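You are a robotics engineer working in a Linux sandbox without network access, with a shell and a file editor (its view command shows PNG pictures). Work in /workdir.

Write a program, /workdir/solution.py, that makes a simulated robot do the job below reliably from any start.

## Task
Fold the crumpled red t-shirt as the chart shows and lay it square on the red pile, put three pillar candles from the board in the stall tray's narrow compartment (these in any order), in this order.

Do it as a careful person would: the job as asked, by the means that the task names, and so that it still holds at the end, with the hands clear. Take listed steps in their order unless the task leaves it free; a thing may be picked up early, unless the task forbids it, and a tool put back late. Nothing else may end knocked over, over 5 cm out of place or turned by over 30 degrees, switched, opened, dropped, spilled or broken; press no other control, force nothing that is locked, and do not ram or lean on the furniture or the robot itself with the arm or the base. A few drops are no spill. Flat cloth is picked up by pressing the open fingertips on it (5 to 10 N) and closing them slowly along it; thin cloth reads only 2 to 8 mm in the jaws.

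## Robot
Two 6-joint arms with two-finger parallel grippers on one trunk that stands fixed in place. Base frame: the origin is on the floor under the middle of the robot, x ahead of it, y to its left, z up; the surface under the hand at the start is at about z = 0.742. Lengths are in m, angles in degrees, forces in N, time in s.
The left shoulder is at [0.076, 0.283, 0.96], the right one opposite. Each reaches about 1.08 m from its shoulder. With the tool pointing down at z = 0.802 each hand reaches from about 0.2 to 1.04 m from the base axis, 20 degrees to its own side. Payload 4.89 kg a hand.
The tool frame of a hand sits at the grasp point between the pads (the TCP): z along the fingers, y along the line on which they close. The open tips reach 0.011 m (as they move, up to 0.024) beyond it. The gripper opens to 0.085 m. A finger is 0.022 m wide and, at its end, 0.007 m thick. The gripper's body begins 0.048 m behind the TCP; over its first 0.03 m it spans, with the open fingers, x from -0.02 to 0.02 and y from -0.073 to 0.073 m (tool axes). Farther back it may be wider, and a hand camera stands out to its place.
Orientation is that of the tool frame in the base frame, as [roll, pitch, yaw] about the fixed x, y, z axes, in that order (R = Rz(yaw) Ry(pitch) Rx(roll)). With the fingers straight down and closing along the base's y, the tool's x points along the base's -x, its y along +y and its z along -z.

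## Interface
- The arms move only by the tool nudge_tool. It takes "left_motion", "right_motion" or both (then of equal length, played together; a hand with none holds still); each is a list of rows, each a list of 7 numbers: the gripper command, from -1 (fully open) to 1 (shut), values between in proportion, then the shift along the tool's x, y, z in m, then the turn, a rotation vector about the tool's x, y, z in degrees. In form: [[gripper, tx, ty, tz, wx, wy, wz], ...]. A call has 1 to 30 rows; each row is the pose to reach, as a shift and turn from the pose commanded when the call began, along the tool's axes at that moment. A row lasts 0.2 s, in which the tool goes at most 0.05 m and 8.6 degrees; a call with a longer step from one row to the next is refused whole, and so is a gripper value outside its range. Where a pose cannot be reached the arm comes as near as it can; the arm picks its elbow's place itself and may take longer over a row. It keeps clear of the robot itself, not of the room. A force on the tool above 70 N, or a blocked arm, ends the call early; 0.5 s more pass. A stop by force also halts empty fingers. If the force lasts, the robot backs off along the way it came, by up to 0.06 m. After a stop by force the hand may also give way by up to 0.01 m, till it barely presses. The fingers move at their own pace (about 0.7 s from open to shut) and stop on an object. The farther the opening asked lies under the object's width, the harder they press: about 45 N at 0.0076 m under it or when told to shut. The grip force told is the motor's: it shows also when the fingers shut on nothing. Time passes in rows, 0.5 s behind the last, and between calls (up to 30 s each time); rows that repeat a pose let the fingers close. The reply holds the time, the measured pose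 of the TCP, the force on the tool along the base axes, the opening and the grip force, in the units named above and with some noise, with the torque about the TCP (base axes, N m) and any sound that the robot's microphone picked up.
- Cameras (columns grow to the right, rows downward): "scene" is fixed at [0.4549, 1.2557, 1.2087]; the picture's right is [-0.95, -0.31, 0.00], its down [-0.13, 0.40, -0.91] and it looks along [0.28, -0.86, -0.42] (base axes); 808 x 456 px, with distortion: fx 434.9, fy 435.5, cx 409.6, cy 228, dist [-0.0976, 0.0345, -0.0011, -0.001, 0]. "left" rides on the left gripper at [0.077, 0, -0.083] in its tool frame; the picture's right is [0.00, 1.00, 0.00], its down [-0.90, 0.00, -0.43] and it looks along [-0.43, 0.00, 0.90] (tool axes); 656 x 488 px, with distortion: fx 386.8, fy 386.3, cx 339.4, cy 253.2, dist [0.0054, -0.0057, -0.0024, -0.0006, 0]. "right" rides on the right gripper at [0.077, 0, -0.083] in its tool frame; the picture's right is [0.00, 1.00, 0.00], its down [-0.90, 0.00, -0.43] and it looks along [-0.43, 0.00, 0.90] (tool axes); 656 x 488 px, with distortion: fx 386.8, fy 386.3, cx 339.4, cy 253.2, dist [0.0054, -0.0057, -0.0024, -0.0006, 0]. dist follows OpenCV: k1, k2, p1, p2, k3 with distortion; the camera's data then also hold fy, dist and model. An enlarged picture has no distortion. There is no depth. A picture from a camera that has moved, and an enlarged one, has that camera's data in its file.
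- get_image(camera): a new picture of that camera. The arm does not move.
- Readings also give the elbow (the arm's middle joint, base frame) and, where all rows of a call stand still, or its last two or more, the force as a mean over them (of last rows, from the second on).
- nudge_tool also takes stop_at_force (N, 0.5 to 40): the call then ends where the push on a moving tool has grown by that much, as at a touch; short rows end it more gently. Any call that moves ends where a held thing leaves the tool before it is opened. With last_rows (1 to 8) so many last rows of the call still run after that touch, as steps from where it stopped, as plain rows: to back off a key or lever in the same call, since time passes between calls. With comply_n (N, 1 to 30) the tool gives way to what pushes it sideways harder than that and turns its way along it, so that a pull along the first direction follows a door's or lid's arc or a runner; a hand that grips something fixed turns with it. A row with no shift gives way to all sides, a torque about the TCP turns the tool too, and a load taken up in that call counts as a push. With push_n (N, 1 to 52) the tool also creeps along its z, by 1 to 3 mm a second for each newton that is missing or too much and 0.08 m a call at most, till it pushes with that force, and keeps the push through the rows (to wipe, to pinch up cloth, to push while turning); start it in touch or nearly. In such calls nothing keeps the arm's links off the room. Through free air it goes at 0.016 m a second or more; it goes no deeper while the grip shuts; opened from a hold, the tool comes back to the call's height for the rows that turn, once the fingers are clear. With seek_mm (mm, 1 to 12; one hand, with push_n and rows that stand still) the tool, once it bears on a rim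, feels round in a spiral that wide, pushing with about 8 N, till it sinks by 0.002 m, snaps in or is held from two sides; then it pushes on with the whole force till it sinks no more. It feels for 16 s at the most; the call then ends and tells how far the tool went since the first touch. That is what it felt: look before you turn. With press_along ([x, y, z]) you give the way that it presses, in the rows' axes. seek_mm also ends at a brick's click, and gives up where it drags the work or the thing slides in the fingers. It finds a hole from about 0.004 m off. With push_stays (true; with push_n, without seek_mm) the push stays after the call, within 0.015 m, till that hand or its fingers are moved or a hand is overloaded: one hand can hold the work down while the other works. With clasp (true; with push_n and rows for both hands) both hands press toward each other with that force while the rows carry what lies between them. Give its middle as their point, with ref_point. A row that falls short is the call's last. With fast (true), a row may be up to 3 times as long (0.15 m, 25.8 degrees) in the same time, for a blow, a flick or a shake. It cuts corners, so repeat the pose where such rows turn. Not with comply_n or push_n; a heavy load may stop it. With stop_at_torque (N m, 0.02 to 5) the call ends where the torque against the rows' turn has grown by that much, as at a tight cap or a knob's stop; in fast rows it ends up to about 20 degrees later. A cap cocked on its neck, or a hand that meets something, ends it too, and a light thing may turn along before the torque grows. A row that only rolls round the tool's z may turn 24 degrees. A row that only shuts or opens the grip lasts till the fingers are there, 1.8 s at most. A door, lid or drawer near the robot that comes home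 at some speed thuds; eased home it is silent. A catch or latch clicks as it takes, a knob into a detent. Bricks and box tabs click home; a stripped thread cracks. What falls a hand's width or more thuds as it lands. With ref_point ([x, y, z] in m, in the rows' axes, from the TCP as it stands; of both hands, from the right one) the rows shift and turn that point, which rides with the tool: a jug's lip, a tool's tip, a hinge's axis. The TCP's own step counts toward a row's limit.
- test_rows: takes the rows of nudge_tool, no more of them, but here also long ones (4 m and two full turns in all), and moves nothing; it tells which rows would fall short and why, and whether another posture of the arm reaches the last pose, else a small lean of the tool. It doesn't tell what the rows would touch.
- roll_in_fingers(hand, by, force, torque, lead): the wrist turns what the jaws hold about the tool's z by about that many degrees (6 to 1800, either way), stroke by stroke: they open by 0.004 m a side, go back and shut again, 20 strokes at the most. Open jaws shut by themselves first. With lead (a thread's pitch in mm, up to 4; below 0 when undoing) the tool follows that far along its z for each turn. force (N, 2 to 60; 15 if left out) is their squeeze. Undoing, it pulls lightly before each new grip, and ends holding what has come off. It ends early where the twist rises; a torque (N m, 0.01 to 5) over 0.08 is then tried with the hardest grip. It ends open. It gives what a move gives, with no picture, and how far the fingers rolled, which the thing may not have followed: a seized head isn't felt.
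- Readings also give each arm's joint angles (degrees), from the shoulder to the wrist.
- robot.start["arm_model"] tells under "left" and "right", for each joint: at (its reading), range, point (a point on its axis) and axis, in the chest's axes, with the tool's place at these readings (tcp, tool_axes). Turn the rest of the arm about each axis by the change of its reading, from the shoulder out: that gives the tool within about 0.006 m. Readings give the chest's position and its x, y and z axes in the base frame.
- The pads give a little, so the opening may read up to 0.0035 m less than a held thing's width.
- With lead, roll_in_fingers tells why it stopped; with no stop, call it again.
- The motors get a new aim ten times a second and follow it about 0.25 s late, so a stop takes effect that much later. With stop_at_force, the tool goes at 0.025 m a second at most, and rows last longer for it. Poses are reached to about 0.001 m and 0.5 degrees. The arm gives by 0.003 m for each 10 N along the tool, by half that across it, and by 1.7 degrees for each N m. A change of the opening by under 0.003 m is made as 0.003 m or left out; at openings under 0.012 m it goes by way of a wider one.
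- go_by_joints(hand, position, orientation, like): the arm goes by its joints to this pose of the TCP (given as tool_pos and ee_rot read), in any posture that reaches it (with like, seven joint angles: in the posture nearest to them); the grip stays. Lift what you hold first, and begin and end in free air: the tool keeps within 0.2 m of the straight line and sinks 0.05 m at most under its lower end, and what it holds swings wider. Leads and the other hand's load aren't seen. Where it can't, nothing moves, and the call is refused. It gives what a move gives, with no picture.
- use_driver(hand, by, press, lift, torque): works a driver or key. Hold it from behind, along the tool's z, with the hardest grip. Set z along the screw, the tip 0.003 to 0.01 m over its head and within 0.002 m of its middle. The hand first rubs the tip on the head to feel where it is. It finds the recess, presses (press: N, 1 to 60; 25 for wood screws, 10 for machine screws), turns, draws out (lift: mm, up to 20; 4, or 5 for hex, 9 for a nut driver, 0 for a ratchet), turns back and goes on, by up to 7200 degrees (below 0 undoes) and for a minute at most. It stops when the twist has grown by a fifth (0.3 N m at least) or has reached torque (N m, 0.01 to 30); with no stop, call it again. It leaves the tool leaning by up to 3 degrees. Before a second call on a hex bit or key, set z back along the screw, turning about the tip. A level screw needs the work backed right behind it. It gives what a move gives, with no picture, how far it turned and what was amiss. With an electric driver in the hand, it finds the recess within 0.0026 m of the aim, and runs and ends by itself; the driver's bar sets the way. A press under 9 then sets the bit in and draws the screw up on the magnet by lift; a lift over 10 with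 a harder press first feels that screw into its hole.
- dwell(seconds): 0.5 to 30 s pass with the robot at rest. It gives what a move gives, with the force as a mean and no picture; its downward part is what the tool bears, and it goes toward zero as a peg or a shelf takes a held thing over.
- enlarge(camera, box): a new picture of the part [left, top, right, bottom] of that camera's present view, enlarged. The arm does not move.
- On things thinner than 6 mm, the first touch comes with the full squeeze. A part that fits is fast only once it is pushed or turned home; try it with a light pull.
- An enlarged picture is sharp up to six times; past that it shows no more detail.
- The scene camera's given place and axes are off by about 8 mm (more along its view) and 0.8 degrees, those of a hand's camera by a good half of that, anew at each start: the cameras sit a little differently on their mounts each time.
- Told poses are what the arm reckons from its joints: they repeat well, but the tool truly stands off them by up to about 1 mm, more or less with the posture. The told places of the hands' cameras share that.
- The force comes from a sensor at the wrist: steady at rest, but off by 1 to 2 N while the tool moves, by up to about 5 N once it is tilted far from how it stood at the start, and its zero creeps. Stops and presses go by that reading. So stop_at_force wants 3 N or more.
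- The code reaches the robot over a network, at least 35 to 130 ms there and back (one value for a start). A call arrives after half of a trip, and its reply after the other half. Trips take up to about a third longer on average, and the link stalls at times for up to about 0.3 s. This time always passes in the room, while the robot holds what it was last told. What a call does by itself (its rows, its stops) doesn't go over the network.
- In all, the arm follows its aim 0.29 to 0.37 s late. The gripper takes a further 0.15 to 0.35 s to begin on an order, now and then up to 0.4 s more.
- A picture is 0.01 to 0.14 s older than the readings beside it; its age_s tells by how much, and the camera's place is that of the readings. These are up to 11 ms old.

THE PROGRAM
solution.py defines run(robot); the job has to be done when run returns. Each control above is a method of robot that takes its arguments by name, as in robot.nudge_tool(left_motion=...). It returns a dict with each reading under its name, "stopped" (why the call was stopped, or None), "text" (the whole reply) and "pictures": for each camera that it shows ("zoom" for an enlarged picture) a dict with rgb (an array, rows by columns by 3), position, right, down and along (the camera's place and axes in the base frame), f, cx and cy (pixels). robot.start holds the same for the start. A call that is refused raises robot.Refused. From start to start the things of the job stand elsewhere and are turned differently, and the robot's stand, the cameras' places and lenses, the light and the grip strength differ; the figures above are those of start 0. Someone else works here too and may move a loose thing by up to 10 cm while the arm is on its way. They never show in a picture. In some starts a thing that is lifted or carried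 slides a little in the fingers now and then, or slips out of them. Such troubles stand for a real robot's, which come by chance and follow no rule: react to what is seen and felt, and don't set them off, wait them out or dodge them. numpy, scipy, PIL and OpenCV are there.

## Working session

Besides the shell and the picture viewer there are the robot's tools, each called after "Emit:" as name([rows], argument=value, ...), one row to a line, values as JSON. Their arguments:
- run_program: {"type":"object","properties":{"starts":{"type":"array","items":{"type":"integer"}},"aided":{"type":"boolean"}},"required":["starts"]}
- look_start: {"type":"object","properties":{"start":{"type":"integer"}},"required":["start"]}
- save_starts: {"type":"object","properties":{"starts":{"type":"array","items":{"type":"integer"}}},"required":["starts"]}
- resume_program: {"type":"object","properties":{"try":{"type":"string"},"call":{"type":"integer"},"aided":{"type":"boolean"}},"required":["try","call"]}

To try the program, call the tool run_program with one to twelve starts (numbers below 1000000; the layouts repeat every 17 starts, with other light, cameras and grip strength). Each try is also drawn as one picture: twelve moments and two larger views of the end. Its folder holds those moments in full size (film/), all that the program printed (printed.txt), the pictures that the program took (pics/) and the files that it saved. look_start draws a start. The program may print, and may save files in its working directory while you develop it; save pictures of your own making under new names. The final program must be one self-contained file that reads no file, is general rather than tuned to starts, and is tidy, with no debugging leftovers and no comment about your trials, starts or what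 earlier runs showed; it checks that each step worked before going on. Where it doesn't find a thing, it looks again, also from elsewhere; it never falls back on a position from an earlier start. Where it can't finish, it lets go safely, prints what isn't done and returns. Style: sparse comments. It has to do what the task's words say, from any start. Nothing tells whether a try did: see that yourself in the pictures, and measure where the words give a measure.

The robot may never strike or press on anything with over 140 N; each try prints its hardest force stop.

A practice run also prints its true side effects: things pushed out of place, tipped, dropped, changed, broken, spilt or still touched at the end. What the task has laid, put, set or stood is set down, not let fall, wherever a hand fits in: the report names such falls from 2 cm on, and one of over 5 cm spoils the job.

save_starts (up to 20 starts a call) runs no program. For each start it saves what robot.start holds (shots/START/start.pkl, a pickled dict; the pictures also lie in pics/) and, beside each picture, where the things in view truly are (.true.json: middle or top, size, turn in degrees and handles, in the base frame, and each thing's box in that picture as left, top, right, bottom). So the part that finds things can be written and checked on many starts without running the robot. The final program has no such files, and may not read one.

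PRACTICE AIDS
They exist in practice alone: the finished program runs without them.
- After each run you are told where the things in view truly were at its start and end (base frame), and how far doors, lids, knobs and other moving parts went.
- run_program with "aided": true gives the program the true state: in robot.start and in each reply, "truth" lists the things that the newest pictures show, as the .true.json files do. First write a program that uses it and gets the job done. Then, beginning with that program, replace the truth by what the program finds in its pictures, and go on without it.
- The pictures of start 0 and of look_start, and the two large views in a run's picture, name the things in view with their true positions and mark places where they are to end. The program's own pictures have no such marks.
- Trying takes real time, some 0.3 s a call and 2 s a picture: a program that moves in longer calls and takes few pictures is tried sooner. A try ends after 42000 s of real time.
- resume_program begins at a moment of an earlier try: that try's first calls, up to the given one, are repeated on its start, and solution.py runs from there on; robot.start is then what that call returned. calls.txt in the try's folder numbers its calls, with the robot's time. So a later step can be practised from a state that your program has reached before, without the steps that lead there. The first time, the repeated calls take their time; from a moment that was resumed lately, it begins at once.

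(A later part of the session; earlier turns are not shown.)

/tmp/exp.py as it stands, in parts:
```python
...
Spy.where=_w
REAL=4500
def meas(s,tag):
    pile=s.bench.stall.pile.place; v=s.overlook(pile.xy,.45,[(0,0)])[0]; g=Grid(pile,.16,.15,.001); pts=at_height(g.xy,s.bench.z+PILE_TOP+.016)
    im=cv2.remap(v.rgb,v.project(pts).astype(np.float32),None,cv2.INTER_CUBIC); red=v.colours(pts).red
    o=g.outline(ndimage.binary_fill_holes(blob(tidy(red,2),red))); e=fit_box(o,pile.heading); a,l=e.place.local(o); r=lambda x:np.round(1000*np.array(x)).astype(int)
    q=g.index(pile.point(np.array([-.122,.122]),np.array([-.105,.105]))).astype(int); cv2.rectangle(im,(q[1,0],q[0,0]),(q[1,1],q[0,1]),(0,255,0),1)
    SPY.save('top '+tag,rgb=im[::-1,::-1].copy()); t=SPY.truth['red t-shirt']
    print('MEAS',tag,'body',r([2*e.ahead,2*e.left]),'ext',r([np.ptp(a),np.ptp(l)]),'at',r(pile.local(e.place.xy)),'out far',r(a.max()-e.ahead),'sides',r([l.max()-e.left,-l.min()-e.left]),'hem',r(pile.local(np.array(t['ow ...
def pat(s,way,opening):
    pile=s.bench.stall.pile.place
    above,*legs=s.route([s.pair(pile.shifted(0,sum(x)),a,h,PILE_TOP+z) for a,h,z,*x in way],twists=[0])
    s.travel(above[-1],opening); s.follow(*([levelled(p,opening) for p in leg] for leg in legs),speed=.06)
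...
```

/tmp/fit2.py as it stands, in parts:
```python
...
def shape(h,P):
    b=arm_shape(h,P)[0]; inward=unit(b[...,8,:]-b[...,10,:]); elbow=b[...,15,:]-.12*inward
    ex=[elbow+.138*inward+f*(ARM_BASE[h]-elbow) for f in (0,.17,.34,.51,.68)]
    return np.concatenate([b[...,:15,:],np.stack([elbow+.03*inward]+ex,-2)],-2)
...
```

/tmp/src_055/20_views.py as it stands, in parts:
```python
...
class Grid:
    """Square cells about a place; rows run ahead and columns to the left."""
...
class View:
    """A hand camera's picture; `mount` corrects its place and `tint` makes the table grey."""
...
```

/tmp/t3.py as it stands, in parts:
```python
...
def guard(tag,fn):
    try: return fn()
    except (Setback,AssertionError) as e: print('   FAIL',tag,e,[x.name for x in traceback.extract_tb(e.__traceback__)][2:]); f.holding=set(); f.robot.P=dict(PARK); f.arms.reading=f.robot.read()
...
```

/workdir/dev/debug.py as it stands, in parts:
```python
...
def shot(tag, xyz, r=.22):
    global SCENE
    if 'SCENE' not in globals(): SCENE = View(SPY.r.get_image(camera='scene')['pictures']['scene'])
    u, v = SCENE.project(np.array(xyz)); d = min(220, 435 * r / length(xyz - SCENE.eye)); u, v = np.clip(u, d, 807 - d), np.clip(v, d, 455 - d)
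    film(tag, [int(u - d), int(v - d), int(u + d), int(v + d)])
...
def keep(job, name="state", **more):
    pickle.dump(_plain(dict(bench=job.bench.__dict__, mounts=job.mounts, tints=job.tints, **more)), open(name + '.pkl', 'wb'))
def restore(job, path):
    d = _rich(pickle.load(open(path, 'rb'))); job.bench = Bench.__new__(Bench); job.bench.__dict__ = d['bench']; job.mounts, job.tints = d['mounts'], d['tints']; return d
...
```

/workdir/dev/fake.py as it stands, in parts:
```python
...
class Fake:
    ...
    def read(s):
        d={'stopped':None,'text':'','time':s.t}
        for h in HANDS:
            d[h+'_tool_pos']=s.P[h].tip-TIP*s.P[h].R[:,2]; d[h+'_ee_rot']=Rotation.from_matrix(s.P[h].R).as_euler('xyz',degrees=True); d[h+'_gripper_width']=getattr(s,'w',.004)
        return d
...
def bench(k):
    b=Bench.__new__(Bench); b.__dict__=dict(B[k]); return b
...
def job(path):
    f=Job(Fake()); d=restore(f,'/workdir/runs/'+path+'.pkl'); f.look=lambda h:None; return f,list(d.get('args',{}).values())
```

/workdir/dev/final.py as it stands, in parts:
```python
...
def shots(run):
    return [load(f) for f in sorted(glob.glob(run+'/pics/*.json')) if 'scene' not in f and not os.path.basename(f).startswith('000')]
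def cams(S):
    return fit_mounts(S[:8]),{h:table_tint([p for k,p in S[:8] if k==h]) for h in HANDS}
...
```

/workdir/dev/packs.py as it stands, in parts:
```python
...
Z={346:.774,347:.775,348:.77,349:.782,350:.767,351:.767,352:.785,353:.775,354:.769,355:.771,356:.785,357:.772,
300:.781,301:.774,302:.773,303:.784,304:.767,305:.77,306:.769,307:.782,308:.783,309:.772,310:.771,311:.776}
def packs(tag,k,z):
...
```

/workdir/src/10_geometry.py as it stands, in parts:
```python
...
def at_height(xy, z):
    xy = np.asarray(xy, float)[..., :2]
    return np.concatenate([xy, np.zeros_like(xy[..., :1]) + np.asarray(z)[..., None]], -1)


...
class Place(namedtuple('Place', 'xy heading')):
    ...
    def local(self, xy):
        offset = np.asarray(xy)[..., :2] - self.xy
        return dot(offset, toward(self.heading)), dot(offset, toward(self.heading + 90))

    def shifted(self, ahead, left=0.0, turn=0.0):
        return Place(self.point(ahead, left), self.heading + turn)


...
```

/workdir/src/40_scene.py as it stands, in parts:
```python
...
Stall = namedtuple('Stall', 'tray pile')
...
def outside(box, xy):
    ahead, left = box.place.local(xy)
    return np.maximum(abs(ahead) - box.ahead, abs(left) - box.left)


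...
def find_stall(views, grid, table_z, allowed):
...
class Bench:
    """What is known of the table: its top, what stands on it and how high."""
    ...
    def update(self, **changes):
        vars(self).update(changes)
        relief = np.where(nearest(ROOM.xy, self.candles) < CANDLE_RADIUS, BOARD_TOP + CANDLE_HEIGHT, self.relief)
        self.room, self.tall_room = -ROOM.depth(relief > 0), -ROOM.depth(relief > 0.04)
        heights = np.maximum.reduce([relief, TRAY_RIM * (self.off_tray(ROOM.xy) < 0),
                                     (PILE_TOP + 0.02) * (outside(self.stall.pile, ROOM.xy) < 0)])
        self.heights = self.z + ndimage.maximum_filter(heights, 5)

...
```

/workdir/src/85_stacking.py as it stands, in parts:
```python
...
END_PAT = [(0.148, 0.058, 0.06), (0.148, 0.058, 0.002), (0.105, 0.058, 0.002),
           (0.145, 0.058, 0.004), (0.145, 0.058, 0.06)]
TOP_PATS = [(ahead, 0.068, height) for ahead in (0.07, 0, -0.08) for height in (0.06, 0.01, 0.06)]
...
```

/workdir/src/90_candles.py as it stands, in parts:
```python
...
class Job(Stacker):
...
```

View /tmp/a.png

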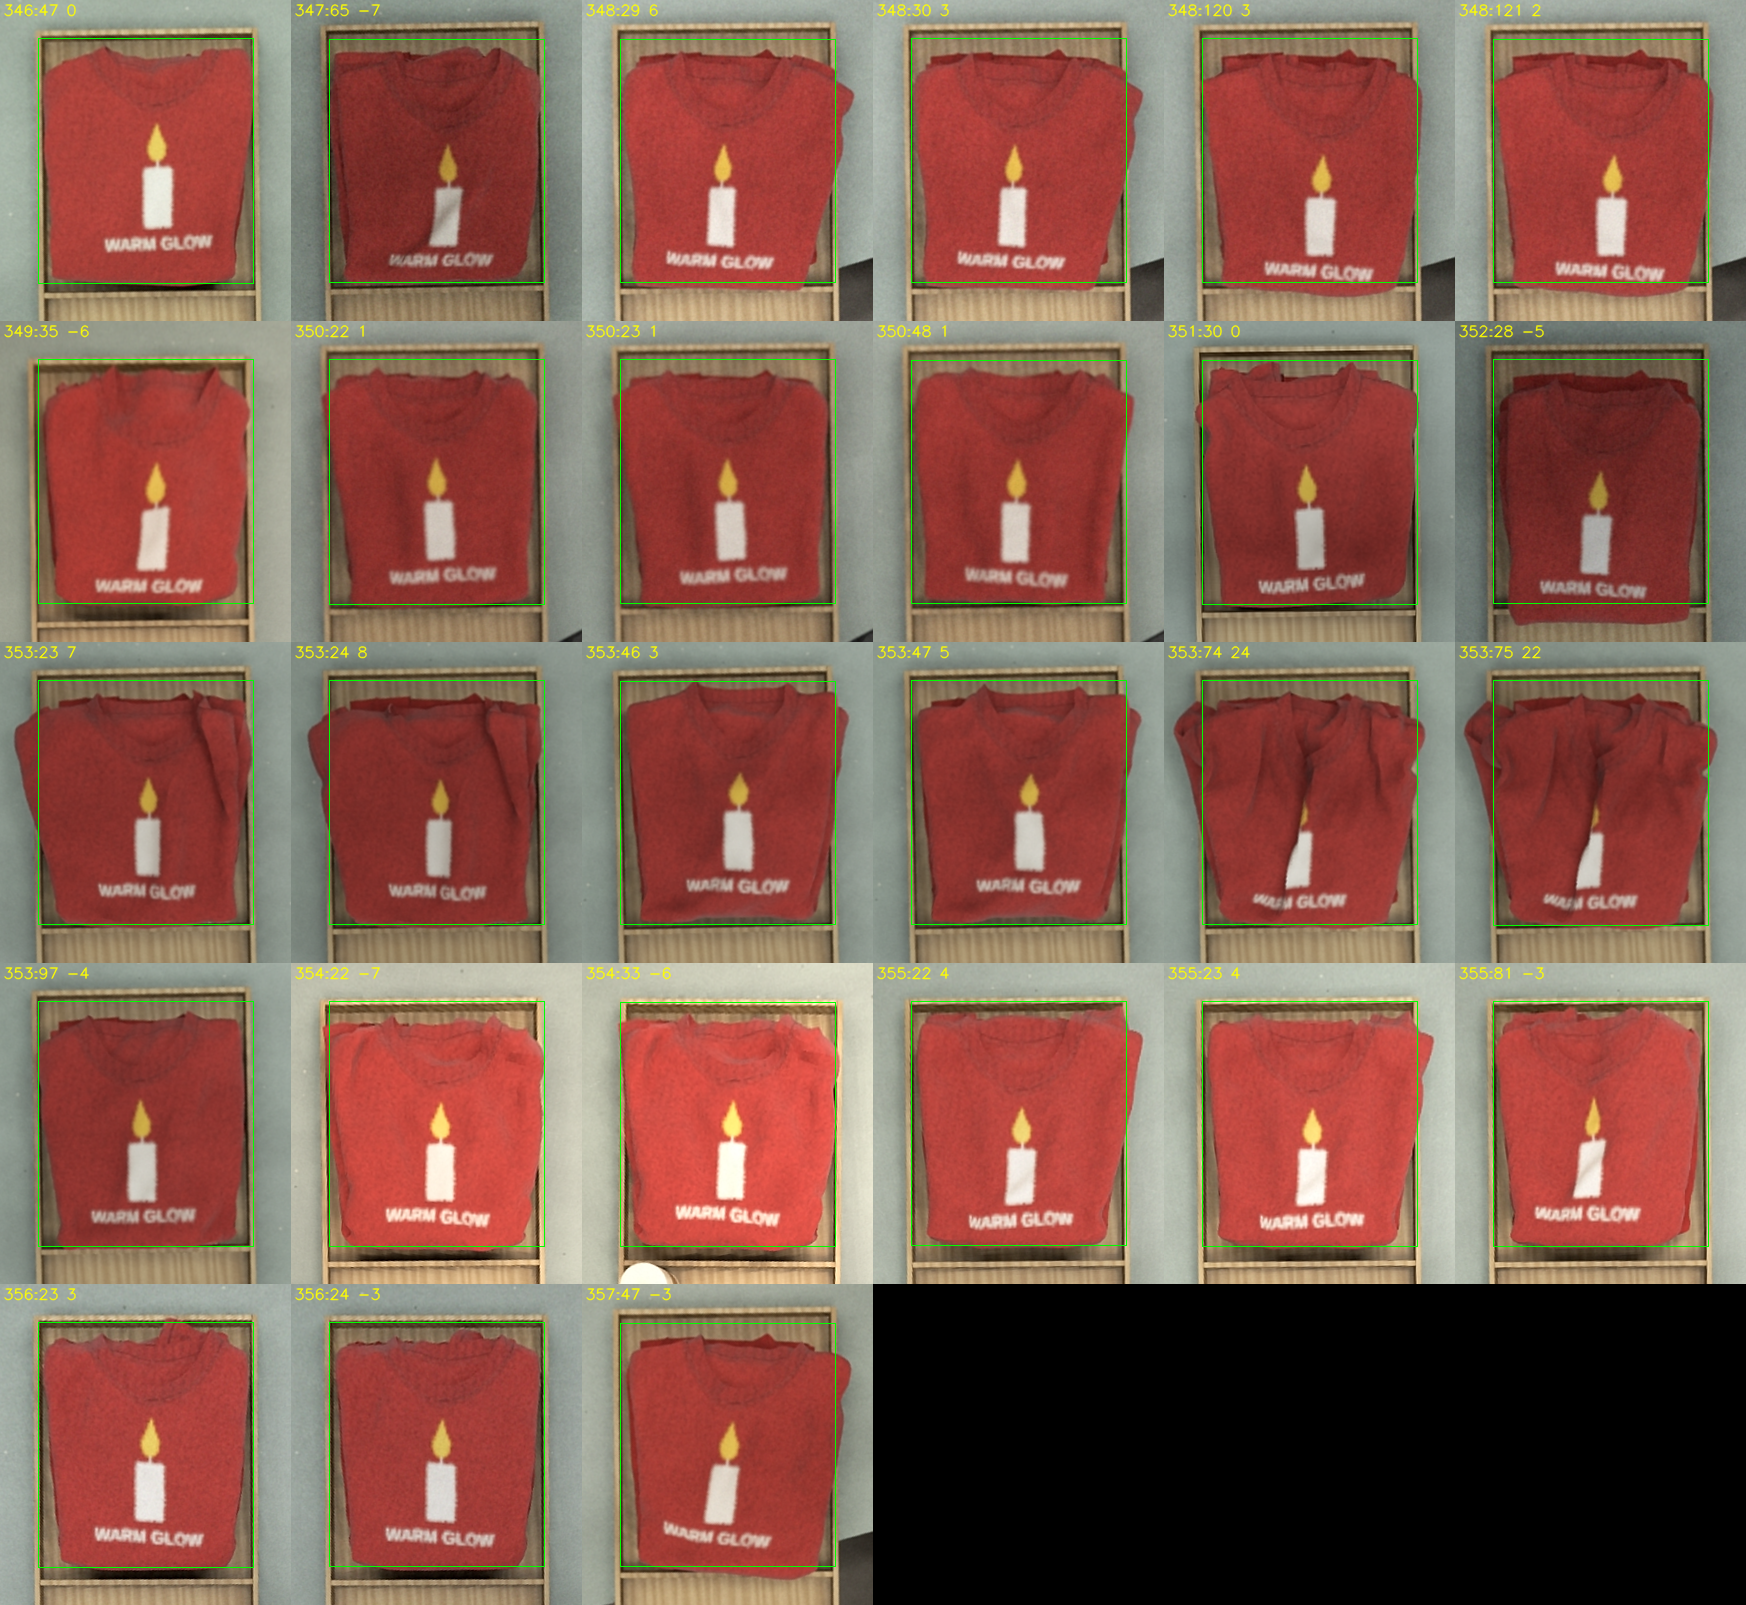

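```bash
cd /workdir; cat dev/debug.py; cat dev/build.sh; cat dev/fake.py; for k in 355:34[0-9] 353:313 350:33[0-9] 348:52[0-9]; do grep -E " ${k#*:}\.[0-9] s get_image" runs/078_start${k%:*}/calls.txt; done; nproc
```

```text
import sys, os, pickle, time
np.set_printoptions(precision=3, suppress=True, linewidth=200)
class Spy:
    """logs calls and saves pictures"""
    def __init__(s, robot):
        sys.stdout = open('log.txt', 'w', buffering=1)
        s.r, s.Refused, s.start, s.n, s.t0, s.truth = robot, robot.Refused, robot.start, 0, time.time(), {}
        if 'left_tool_pos' not in s.start: s.start = robot.dwell(seconds=.5)
        s.last = s.start; s.calls = 0
        s.k = int(os.getcwd().split('start')[-1])
        global SPY; SPY = s
    def where(s):
        f = sys._getframe(2); out = []
        while f and f.f_code.co_name != 'run':
            if f.f_code.co_name[0] != '<': out.append(f.f_code.co_name)
            f = f.f_back
        return [o for o in out[::-1] if o not in ('move', 'picture', 'look', 'attempt', 'traced')]
    def save(s, tag, **d):
        s.n += 1; pickle.dump(dict(d, tag=tag), open(f'p{s.n:03d}.pkl', 'wb')); return s.n
    def __getattr__(s, name):
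        def call(**kw):
            s.calls += 1; r = getattr(s.r, name)(**kw); w = s.where()
            if name in ('get_image', 'enlarge'):
                p = next(iter(r['pictures'].values()))
                n = s.save('/'.join(w[-2:]), **p, truth=r.get('truth'), cam=kw['camera'], reading={k: v for k, v in s.last.items() if k[:4] in ('left', 'righ')})
                t = [t for t in r.get('truth') or [] if t['name'] == 'red t-shirt']
                for x in r.get('truth') or []: s.truth[x['name']] = x
                print('pic', n, kw['camera'], '/'.join(w), t and {k: t[0].get(k) for k in ('own_corners', 'neck', 'top_z')})
            elif name == 'test_rows':
                if 'short' in r['text']: print('TEST', '/'.join(w), r['text'][:400])
            else:
                s.last = r
                print(f"  [{'/'.join(w[-3:])}] t={r['time']} real={time.time()-s.t0:.0f}", *[f"{h[0]}: p={r[h+'_tool_pos']} F={r.get(h+'_mean force', r[h+'_ft_force'])} w={r[h+'_gripper_width']}" for h in HANDS if h + '_motion' in kw],
                      *[l[:150] for l in r['text'].split('\n') if not l.startswith(('time', 'left_', 'right_', 'chest', 'left joints', 'right joints'))])
            return r
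        return call
def film(tag, box=None):
    r = SPY.r.enlarge(camera='scene', box=list(box)) if box else SPY.r.get_image(camera='scene')
    print('film', SPY.save(tag, **next(iter(r['pictures'].values())), truth=r.get('truth'), cam='scene'), tag)
def shot(tag, xyz, r=.22):
    global SCENE
    if 'SCENE' not in globals(): SCENE = View(SPY.r.get_image(camera='scene')['pictures']['scene'])
    u, v = SCENE.project(np.array(xyz)); d = min(220, 435 * r / length(xyz - SCENE.eye)); u, v = np.clip(u, d, 807 - d), np.clip(v, d, 455 - d)
    film(tag, [int(u - d), int(v - d), int(u + d), int(v + d)])
_route = best_route
def best_route(*a, **k):
    legs = _route(*a, **k)
    print('  route', *[f"{h[0]}: yaw {bearing(legs[0][-1][h].R[:,1])-90:.0f} leans {[int(np.degrees(np.arccos(min(1,-l[-1][h].R[2,2])))+.5) for l in legs]}" for h in legs[0][0]])
    return legs
Cloth.misfit = 0
_Cloth = Cloth.__init__
def _cloth(s, views, bench, *a, **k):
    _Cloth(s, views, bench, *a, **k)
    g = Grid(Place(s.middle, 0), .33, .33, .0012); pts = at_height(g.xy, bench.z + .005 + PILE_TOP * any(a)); im = np.zeros(g.shape + (3,), np.uint8)
    for v in views[::-1]:
        m = v.shows(pts); im[m] = cv2.remap(v.rgb, v.project(pts).astype(np.float32), None, 1)[m]
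    c = s.collar(); print('  collar', round(s.misfit, 1), c)
    for P, col, r in [(s.outline[::4], (0, 0, 255), 1)] + ([(c.grips, (0, 255, 0), 3)] if c and c.grips is not None else []):
        for q in g.index(P).T: cv2.circle(im, (int(q[1]), int(q[0])), r, col, -1)
    SPY.save('ortho', rgb=im[::-1, ::-1].copy())
Cloth.__init__ = _cloth
_flat=Cloth.flat
def flat(s,near,tucked=(),untidy=()):
    p=_flat(s,near,tucked,untidy); q=p or near; m=abs(s.misses(q,silhouette(tucked,untidy))); a,l=q.local(s.outline)
    print('flat',p and (p.xy,round(p.heading)),tucked,untidy,'q80 %.3f max %.3f'%(np.quantile(m,.8),m.max()),'off',np.array(near.local(q.xy)),'%.1f'%(q.heading-near.heading),'ext',np.array([a.max(),a.min(),l.max(),l.min()]),[int(s.neat(q,k,k in tucked)) for k in (1,-1)])
    pp=s.print_place(q)
    if pp: print('  print',np.array(q.local(pp.xy)),'%.1f'%(pp.heading-q.heading),len(s.printed))
    return p
Cloth.flat=flat
_collar=Cloth.collar
def collar(s,e=None):
    c=_collar(s,e)
    if e: print('  expected collar',round(s.misfit,1),c and np.array(e.local(c.place.xy)),c and round(c.place.heading-e.heading))
    return c
Cloth.collar=collar
_packet=Cloth.packet
def packet(c,heading):
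    pile=c.bench.stall.pile.place; r=lambda x:np.round(1000*np.array(x)).astype(int)
    shot('packet',at_height(c.middle,c.bench.z+.05),.18)
    box,fault=_packet(c,heading); e=fit_box(c.outline,heading); pr=c.print_place(box.place.shifted(box.ahead))
    print('packet box',r([2*e.ahead,2*e.left]),'ext',r([2*box.ahead,2*box.left]),'at',r(pile.local(box.place.xy)),'%.1f'%(box.place.heading-heading),'out',r(outside(e,c.outline).max()),'print',r(box.place.local(pr.xy)),round(pr.heading-box.place.heading),'fault',r(fault))
    t=SPY.truth.get('red t-shirt')
    if t: print('packet true',[(round(1000*a),round(1000*b)) for k in ('corners','own_corners') for a,b in zip(*pile.local(np.array(t[k])))],'high %d'%(1000*(t['top_z']-(c.bench.z+PILE_TOP))))
    return box,fault
Cloth.packet=packet
def _plain(x):
    if isinstance(x, tuple) and hasattr(x, '_fields'): return ('@', type(x).__name__, [_plain(v) for v in x])
    if isinstance(x, dict): return {k: _plain(v) for k, v in x.items()}
    return x
def _rich(x):
    if isinstance(x, tuple) and len(x) == 3 and isinstance(x[0], str) and x[0] == '@': return globals()[x[1]](*map(_rich, x[2]))
    if isinstance(x, dict): return {k: _rich(v) for k, v in x.items()}
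    return x
def keep(job, name="state", **more):
    pickle.dump(_plain(dict(bench=job.bench.__dict__, mounts=job.mounts, tints=job.tints, **more)), open(name + '.pkl', 'wb'))
def restore(job, path):
    d = _rich(pickle.load(open(path, 'rb'))); job.bench = Bench.__new__(Bench); job.bench.__dict__ = d['bench']; job.mounts, job.tints = d['mounts'], d['tints']; return d
import traceback
_run = run
_let_go = Stacker.let_go
def let_go(s):
    e = sys.exc_info()
    if e[1]: print('NOTE', e[1], [x.name for x in traceback.extract_tb(e[2])][1:], 't=%s' % SPY.last['time'])
    LIMIT[0] -= 1
    if LIMIT[0] < 0: raise RuntimeError('too many setbacks')
    _let_go(s)
Stacker.let_go = let_go
LIMIT = [99]
def _trace(cls, name):
    old = getattr(cls, name)
    def traced(s, *a, **k):
        print('STEP', name, 'call', SPY.calls, 't=%s' % SPY.last['time'], *[x.side for x in a if isinstance(x, Layout)], *[x for x in a if isinstance(x, (str, int, float))], *[x for x in a if isinstance(x, Place)])
        keep(s, 'state%d' % SPY.calls, home=s.home, args={i: x for i, x in enumerate(a) if not isinstance(x, Cloth)})
        COUNT[name] = COUNT.get(name, 99) - 1
        if COUNT[name] < 0: raise RuntimeError('enough ' + name)
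        return old(s, *a, **k)
    setattr(cls, name, traced)
COUNT = {}
for _n in 'unfurl draw lay_out tuck stack carry square_up slide_tray open_packet stock_candles'.split(): _trace(Job, _n)
def run(robot):
    try: main(Spy(robot))
    except Exception: print('CRASH', traceback.format_exc())
def top_view(s, tag):
    pile = s.bench.stall.pile.place
    v = s.overlook(pile.xy, .5, [(0, 0)])[0]; g = Grid(pile, .16, .15, .001)
    im = cv2.remap(v.rgb, v.project(at_height(g.xy, s.bench.z + PILE_TOP + .013)).astype(np.float32), None, cv2.INTER_CUBIC)
    q = g.index(pile.point(np.array([-.122, .122]), np.array([-.105, .105]))).astype(int); cv2.rectangle(im, (q[1, 0], q[0, 0]), (q[1, 1], q[0, 1]), (0, 255, 0), 1)
    SPY.save('top ' + tag, rgb=im[::-1, ::-1].copy()); t = SPY.truth.get('red t-shirt')
    if t: print('packet', tag, [(round(1000*a),round(1000*b)) for k in ('corners','own_corners') for a,b in zip(*pile.local(np.array(t[k])))], 'high %d' % (1000 * (t['top_z'] - s.bench.z - PILE_TOP)))
_square_up = Job.square_up
def square_up(s):
    shot('prepat',at_height(s.bench.stall.pile.place.xy,s.bench.z+.05),.18); ok = _square_up(s); top_view(s, 'patted'); return ok
Job.square_up = square_up
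_creases = Cloth.creases
def creases(c, *a):
    w = _creases(c, *a); print('  creases %.3f' % w); return w
Cloth.creases = creases
#!/bin/sh
cd /workdir; cat src/*.py dev/debug.py /tmp/exp.py > solution.py; python3 -m py_compile solution.py
exec(open('/workdir/dev/load.py').read())
class Fake:
    class Refused(Exception): pass
    def __init__(s):
        s.P=dict(PARK); s.t=0; s.start=s.read()
    def read(s):
        d={'stopped':None,'text':'','time':s.t}
        for h in HANDS:
            d[h+'_tool_pos']=s.P[h].tip-TIP*s.P[h].R[:,2]; d[h+'_ee_rot']=Rotation.from_matrix(s.P[h].R).as_euler('xyz',degrees=True); d[h+'_gripper_width']=getattr(s,'w',.004)
        return d
    def nudge_tool(s,**kw):
        path=None
        for h in HANDS:
            if h+'_motion' in kw:
                rows=np.array(kw[h+'_motion']); p,R=s.P[h]; tcp=p-TIP*R[:,2]
                assert length(np.diff(np.vstack([[0,0,0],rows[:,1:4]]),axis=0)).max()<.05
                path=path or [dict(s.P) for _ in rows]
                for st,r in zip(path,rows):
                    R1=R@turned(r[4:]); st[h]=Pose(tcp+R@r[1:4]+TIP*R1[:,2],R1)
        s.P=path[-1]; s.t+=.2*len(path)+.5
        m=slack(None,path).min()
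        if m<-.004: st=path[slack(None,path).argmin()]; print('   SLACK %.3f'%m,[(st[h].tip.round(2),posture(h,st[h]).round(2),arm_shape(h,st[h])[1]) for h in HANDS],sys._getframe(2).f_code.co_name,sys._getframe(3).f_code.co_name)
        return s.read()
_route=best_route
def best_route(*a,**k):
    t0=time.time(); legs=_route(*a,**k)
    if 'V' in os.environ: print('  ',sys._getframe(2).f_code.co_name,'%.1fs'%(time.time()-t0),*[f"{h[0]}: {legs[1][-1][h].tip[:2].round(2)} yaw {bearing(legs[1][-1][h].R[:,1])-90:.0f} leans {[int(np.degrees(np.arccos(min(1,-l[-1][h].R[2,2])))+.5) for l in legs]}" for h in legs[0][0]])
    return legs
B=pickle.load(open('/tmp/benches.pkl','rb'))
def bench(k):
    b=Bench.__new__(Bench); b.__dict__=dict(B[k]); return b
exec('def _plain'+open('/workdir/dev/debug.py').read().split('def _plain')[1].split('import traceback')[0])
def job(path):
    f=Job(Fake()); d=restore(f,'/workdir/runs/'+path+'.pkl'); f.look=lambda h:None; return f,list(d.get('args',{}).values())
110 347.1 s get_image
108 313.2 s get_image
115 334.3 s get_image
155 523.6 s get_image
2
```

```bash
cd /workdir; cat > /tmp/mk.py <<'EOF'
exec(open('/workdir/dev/packs.py').read().split("if 'packs' in")[0])
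exec('def _plain'+open('/workdir/dev/debug.py').read().split('def _plain')[1].split('import traceback')[0])
for k in (355,353,350,348):
    z=Z[k]-.036; S=shots(f'/workdir/runs/078_start{k}'); M,T=cams(S)
    b=Bench([View(p,M[h],T[h]) for h,p in S[:8]],z)
    i,t,v,pile,c=packs('078',k,z)[0]; g=Grid(pile,.3,.3,.002); st=find_stall([v],g,z,np.ones(g.xy.shape[:2],bool))
    b.update(stall=Stall(st.tray,b.stall.pile._replace(place=pile))); b.shirt=pile.xy
    keep(types.SimpleNamespace(bench=b,mounts=M,tints=T),f'/workdir/dev/st{k}'); print(k,i,t,pile,z)
EOF
python3 /tmp/mk.py
cp /tmp/exp.py /tmp/exp077.py
python3 - <<'EOF'
s=open('/tmp/exp077.py').read().split('def pat(')[0].replace('REAL=4500','REAL=6000').replace("'hem',","'out',r(outside(e,o).max()),'past',r([pile.local(o)[1].max(),pile.local(o)[1].min()]),'hem',")
open('/tmp/exphead.py','w').write(s)
EOF
cat /tmp/exphead.py - > /tmp/exp.py <<'EOF'
def corner(a,to): return [(a,.155,.06),(a,.155,-.008),(a,.126,-.008),(a,.116,.002),(a,to,.002),(a,.14,.006),(a,.14,.06)]
def main(robot):
    s=Job(robot); restore(s,f'/workdir/dev/st{SPY.k}.pkl'); pile=s.bench.stall.pile.place
    def m(tag): meas(s,tag); shot('top scene',at_height(pile.xy,s.bench.z+.05),.18)
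    m('start')
    s.pat(pile,corner(.08,.1),.02); m('low100')
    s.pat(pile,corner(.08,.087),.02); m('low87')
    s.pat(pile,TOP_PATS[:3],.05); m('top')
EOF
sh dev/build.sh; cat > /tmp/t6.py <<'EOF'
exec(open('/tmp/t3.py').read().split("if __name__")[0])
exec('def corner'+open('/tmp/exp.py').read().split('def corner')[1].split('def main')[0])
for k in (355,353,350,348):
    f,_=job(f'../dev/st{k}'); guard('c',lambda:f.pat(f.bench.stall.pile.place,corner(.08,.087),.02)); print(k,f.robot.t)
EOF
python3 /tmp/t6.py
```

```text
355 22 347.1 Place(xy=array([0.8742, 0.1702]), heading=np.float64(-20.400687687806045)) 0.735
353 23 313.2 Place(xy=array([0.5664, 0.3122]), heading=np.float64(7.216058836512084)) 0.739
350 22 334.3 Place(xy=array([0.6242, 0.3977]), heading=np.float64(-14.126127785434251)) 0.731
348 29 523.6 Place(xy=array([0.5436, 0.5312]), heading=np.float64(-18.847245098483377)) 0.734
355 9.8
353 9.4
350 9.600000000000001
348 10.600000000000001
```

Emit:
resume_program(try="078_start355", call=110, aided=true)

```text
start 355: the program ran to its end; ended at 393 s after 19 calls; force stops 0; side effects: none; picture: runs/079_start355/film.png
truly, at the start (base frame, m): red t-shirt middle [1.001, -0.58, 0.761], its own corners (two of the hem, then the upper outer ends) [[0.966, -0.653, 0.74], [0.908, -0.491, 0.74], [1.034, -0.519, 0.739], [1.011, -0.602, 0.739]], the middle of its top edge [1.036, -0.517, 0.74], 19% lying open; pillar candle middle [0.705, -0.519, 0.781], turned -168.0 degrees; stall tray's narrow compartment top [0.712, 0.231, 0.74], turned -110.0 degrees; pillar candle middle [0.691, -0.448, 0.781], turned -168.0 degrees; pillar candle middle [0.676, -0.378, 0.781], turned -168.0 degrees; board middle [0.689, -0.438, 0.739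], turned -168.0 degrees
truly, at the end (base frame, m): red t-shirt middle [0.868, 0.167, 0.794], its own corners (two of the hem, then the upper outer ends) [[1.005, 0.172, 0.788], [0.966, 0.063, 0.787], [0.931, 0.174, 0.787], [0.885, 0.111, 0.796]], the middle of its top edge [0.964, 0.132, 0.793], 27% lying open; pillar candle middle [0.705, -0.519, 0.781], turned -168.0 degrees; stall tray's narrow compartment top [0.712, 0.231, 0.74], turned -110.0 degrees; pillar candle middle [0.691, -0.448, 0.781], turned -168.0 degrees; pillar candle middle [0.676, -0.378, 0.781], turned -168.0 degrees; folded red t-shirt middle [0.877, 0.171, 0.771], turned -109.0 degrees; folded red t-shirt middle [0.882, 0.163, 0.751], turned -111.0 degrees; stall tray middle [0.847, 0.182, 0.745], turned -110.0 degrees
```

```bash
cd /workdir; ls runs | tail -2; grep -hE "MEAS|CRASH|Error" runs/079_*/log.txt
```

```text
078_start357
079_start355
MEAS start body [233 205] ext [242 230] at [-6 -7] out far 6 sides [ 6 18] out 18 past [ 104 -125] hem [116 121] high 35
MEAS low100 body [235 204] ext [244 225] at [-5 -6] out far 6 sides [ 5 16] out 16 past [ 102 -122] hem [120 122] high 38
MEAS low87 body [236 201] ext [250 219] at [-4 -6] out far 11 sides [ 7 10] out 11 past [ 100 -119] hem [122 123] high 40
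MEAS top body [236 202] ext [247 221] at [-4 -6] out far 8 sides [ 5 14] out 14 past [ 100 -121] hem [122 123] high 37
```

```bash
cd /workdir; ASP=1 python3 dev/sheet.py 079 4 440 '^top '; grep "pat/" runs/079_*/log.txt | cut -c1-230; grep route runs/079_*/log.txt
```

```text
  [pat/travel] t=354.9 real=6 l: p=[0.9998, 0.2893, 0.865] F=[-0.2, -0.3, 0.0] w=0.0199 r: p=[0.8919, -0.0076, 0.868] F=[-1.0, 0.0, 0.7] w=0.0199
  [pat/follow] t=360.0 real=27 l: p=[0.9942, 0.2757, 0.8682] F=[-0.2, 0.3, -0.5] w=0.0199 r: p=[0.8961, 0.0091, 0.8704] F=[-0.9, -0.2, 0.2] w=0.0199
  [pat/travel] t=369.2 real=34 l: p=[0.9983, 0.2905, 0.8647] F=[0.1, -0.1, -0.2] w=0.0196 r: p=[0.8893, -0.0083, 0.8609] F=[-1.7, -0.6, 0.4] w=0.0203
  [pat/follow] t=375.1 real=66 l: p=[0.9941, 0.2756, 0.8692] F=[0.1, 0.2, -0.3] w=0.0196 r: p=[0.8943, 0.0047, 0.8711] F=[-1.9, -1.1, 1.1] w=0.0203
  [pat/travel] t=384.4 real=73 l: p=[0.96, 0.2112, 0.8664] F=[0.1, 0.2, -0.1] w=0.0503 r: p=[0.9058, 0.0784, 0.8583] F=[-0.8, -0.2, 0.7] w=0.0503
  [pat/follow] t=387.7 real=98 l: p=[0.9594, 0.2109, 0.871] F=[0.1, -0.1, -0.3] w=0.0503 r: p=[0.907, 0.0828, 0.8763] F=[-1.0, 0.2, 0.6] w=0.0503
  route l: yaw 70 leans [10, 10, 10, 10, 10, 10, 10] r: yaw 69 leans [14, 14, 14, 14, 14, 14, 14]
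  route l: yaw -110 leans [10, 10, 10, 10, 10, 10, 10] r: yaw -111 leans [14, 14, 14, 14, 22, 22, 22]
  route l: yaw -110 leans [10, 10, 10] r: yaw 68 leans [22, 22, 22]
```

View /tmp/a.png

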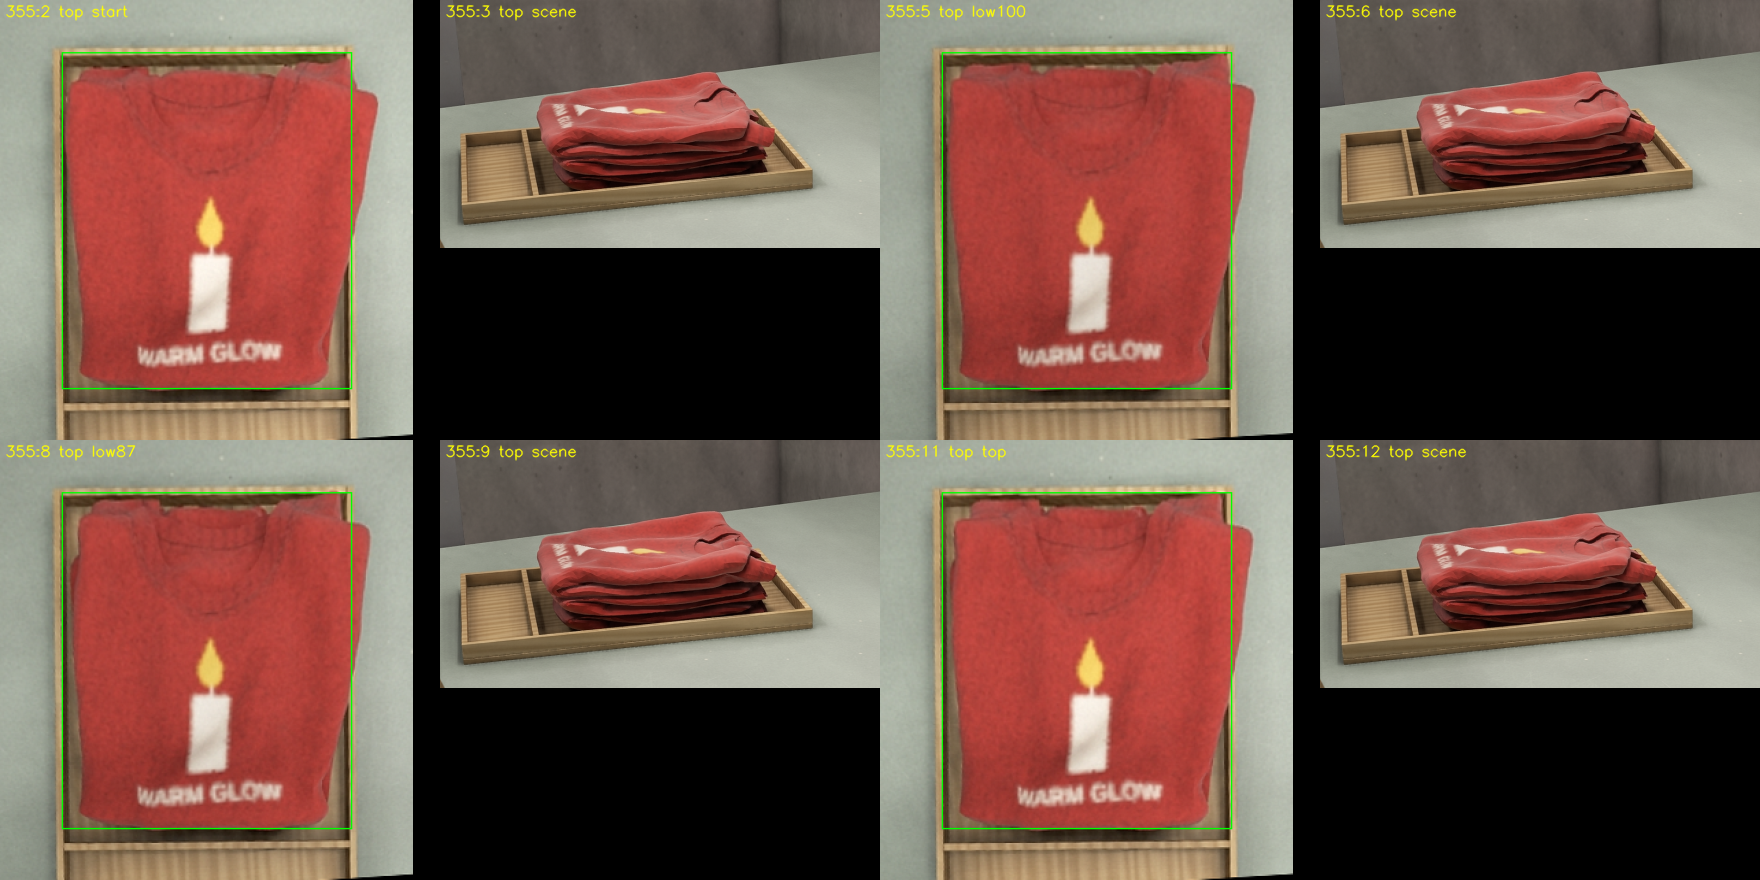

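```bash
cd /workdir; cat /tmp/exphead.py - > /tmp/exp.py <<'EOF'
def corner(a,to): return [(a,.17,.06),(a,.17,.002),(a,to,.002),(a,.15,.004),(a,.15,.06)]
def main(robot):
    s=Job(robot); restore(s,f'/workdir/dev/st{SPY.k}.pkl'); pile=s.bench.stall.pile.place
    def m(tag): meas(s,tag); shot('top scene',at_height(pile.xy,s.bench.z+.05),.18)
    s.pat(pile.shifted(0,.012),corner(.08,.087),.02); m('12')
    s.pat(pile.shifted(0,.024),corner(.08,.087),.02); m('24')
    for aside in (-0.011, 0.011): s.pat(pile.shifted(0, aside), END_PAT, 0)
    m('end')
    s.pat(pile,TOP_PATS[:3],.05); m('top')
EOF
sh dev/build.sh
```

```text
(no output)
```

Emit:
resume_program(try="078_start355", call=110, aided=true)

```text
start 355: the program ran to its end; ended at 415 s after 23 calls; force stops 0; side effects: none; picture: runs/080_start355/film.png
truly, at the start (base frame, m): red t-shirt middle [1.001, -0.58, 0.761], its own corners (two of the hem, then the upper outer ends) [[0.966, -0.653, 0.74], [0.908, -0.491, 0.74], [1.034, -0.519, 0.739], [1.011, -0.602, 0.739]], the middle of its top edge [1.036, -0.517, 0.74], 19% lying open; pillar candle middle [0.705, -0.519, 0.781], turned -168.0 degrees; stall tray's narrow compartment top [0.712, 0.231, 0.74], turned -110.0 degrees; pillar candle middle [0.691, -0.448, 0.781], turned -168.0 degrees; pillar candle middle [0.676, -0.378, 0.781], turned -168.0 degrees; board middle [0.689, -0.438, 0.739], turned -168.0 degrees
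truly, at the end (base frame, m): red t-shirt middle [0.868, 0.17, 0.795], its own corners (two of the hem, then the upper outer ends) [[0.997, 0.183, 0.79], [0.956, 0.081, 0.795], [0.932, 0.177, 0.787], [0.888, 0.114, 0.797]], the middle of its top edge [0.965, 0.136, 0.792], 25% lying open; pillar candle middle [0.705, -0.519, 0.781], turned -168.0 degrees; stall tray's narrow compartment top [0.712, 0.231, 0.74], turned -110.0 degrees; pillar candle middle [0.691, -0.448, 0.781], turned -168.0 degrees; pillar candle middle [0.676, -0.378, 0.781], turned -168.0 degrees; folded red t-shirt middle [0.877, 0.171, 0.771], turned -109.0 degrees; folded red t-shirt middle [0.882, 0.163, 0.751], turned -111.0 degrees; stall tray middle [0.847, 0.182, 0.745], turned -110.0 degrees
```

```bash
cd /workdir; grep -hE "MEAS|CRASH|Error" runs/080_*/log.txt; ASP=1 python3 dev/sheet.py 080 4 400 '^top '
```

```text
MEAS 12 body [236 197] ext [245 206] at [-4 -4] out far 7 sides [4 4] out 7 past [ 100 -106] hem [120 124] high 43
MEAS 24 body [237 193] ext [252 203] at [-3 -2] out far 14 sides [4 6] out 14 past [ 100 -103] hem [120 125] high 44
MEAS end body [230 197] ext [247 205] at [-7 -2] out far 13 sides [3 5] out 13 past [ 104 -103] hem [111 104] high 47
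MEAS top body [230 200] ext [245 210] at [-6 -3] out far 12 sides [4 6] out 12 past [ 104 -106] hem [111 108] high 43
```

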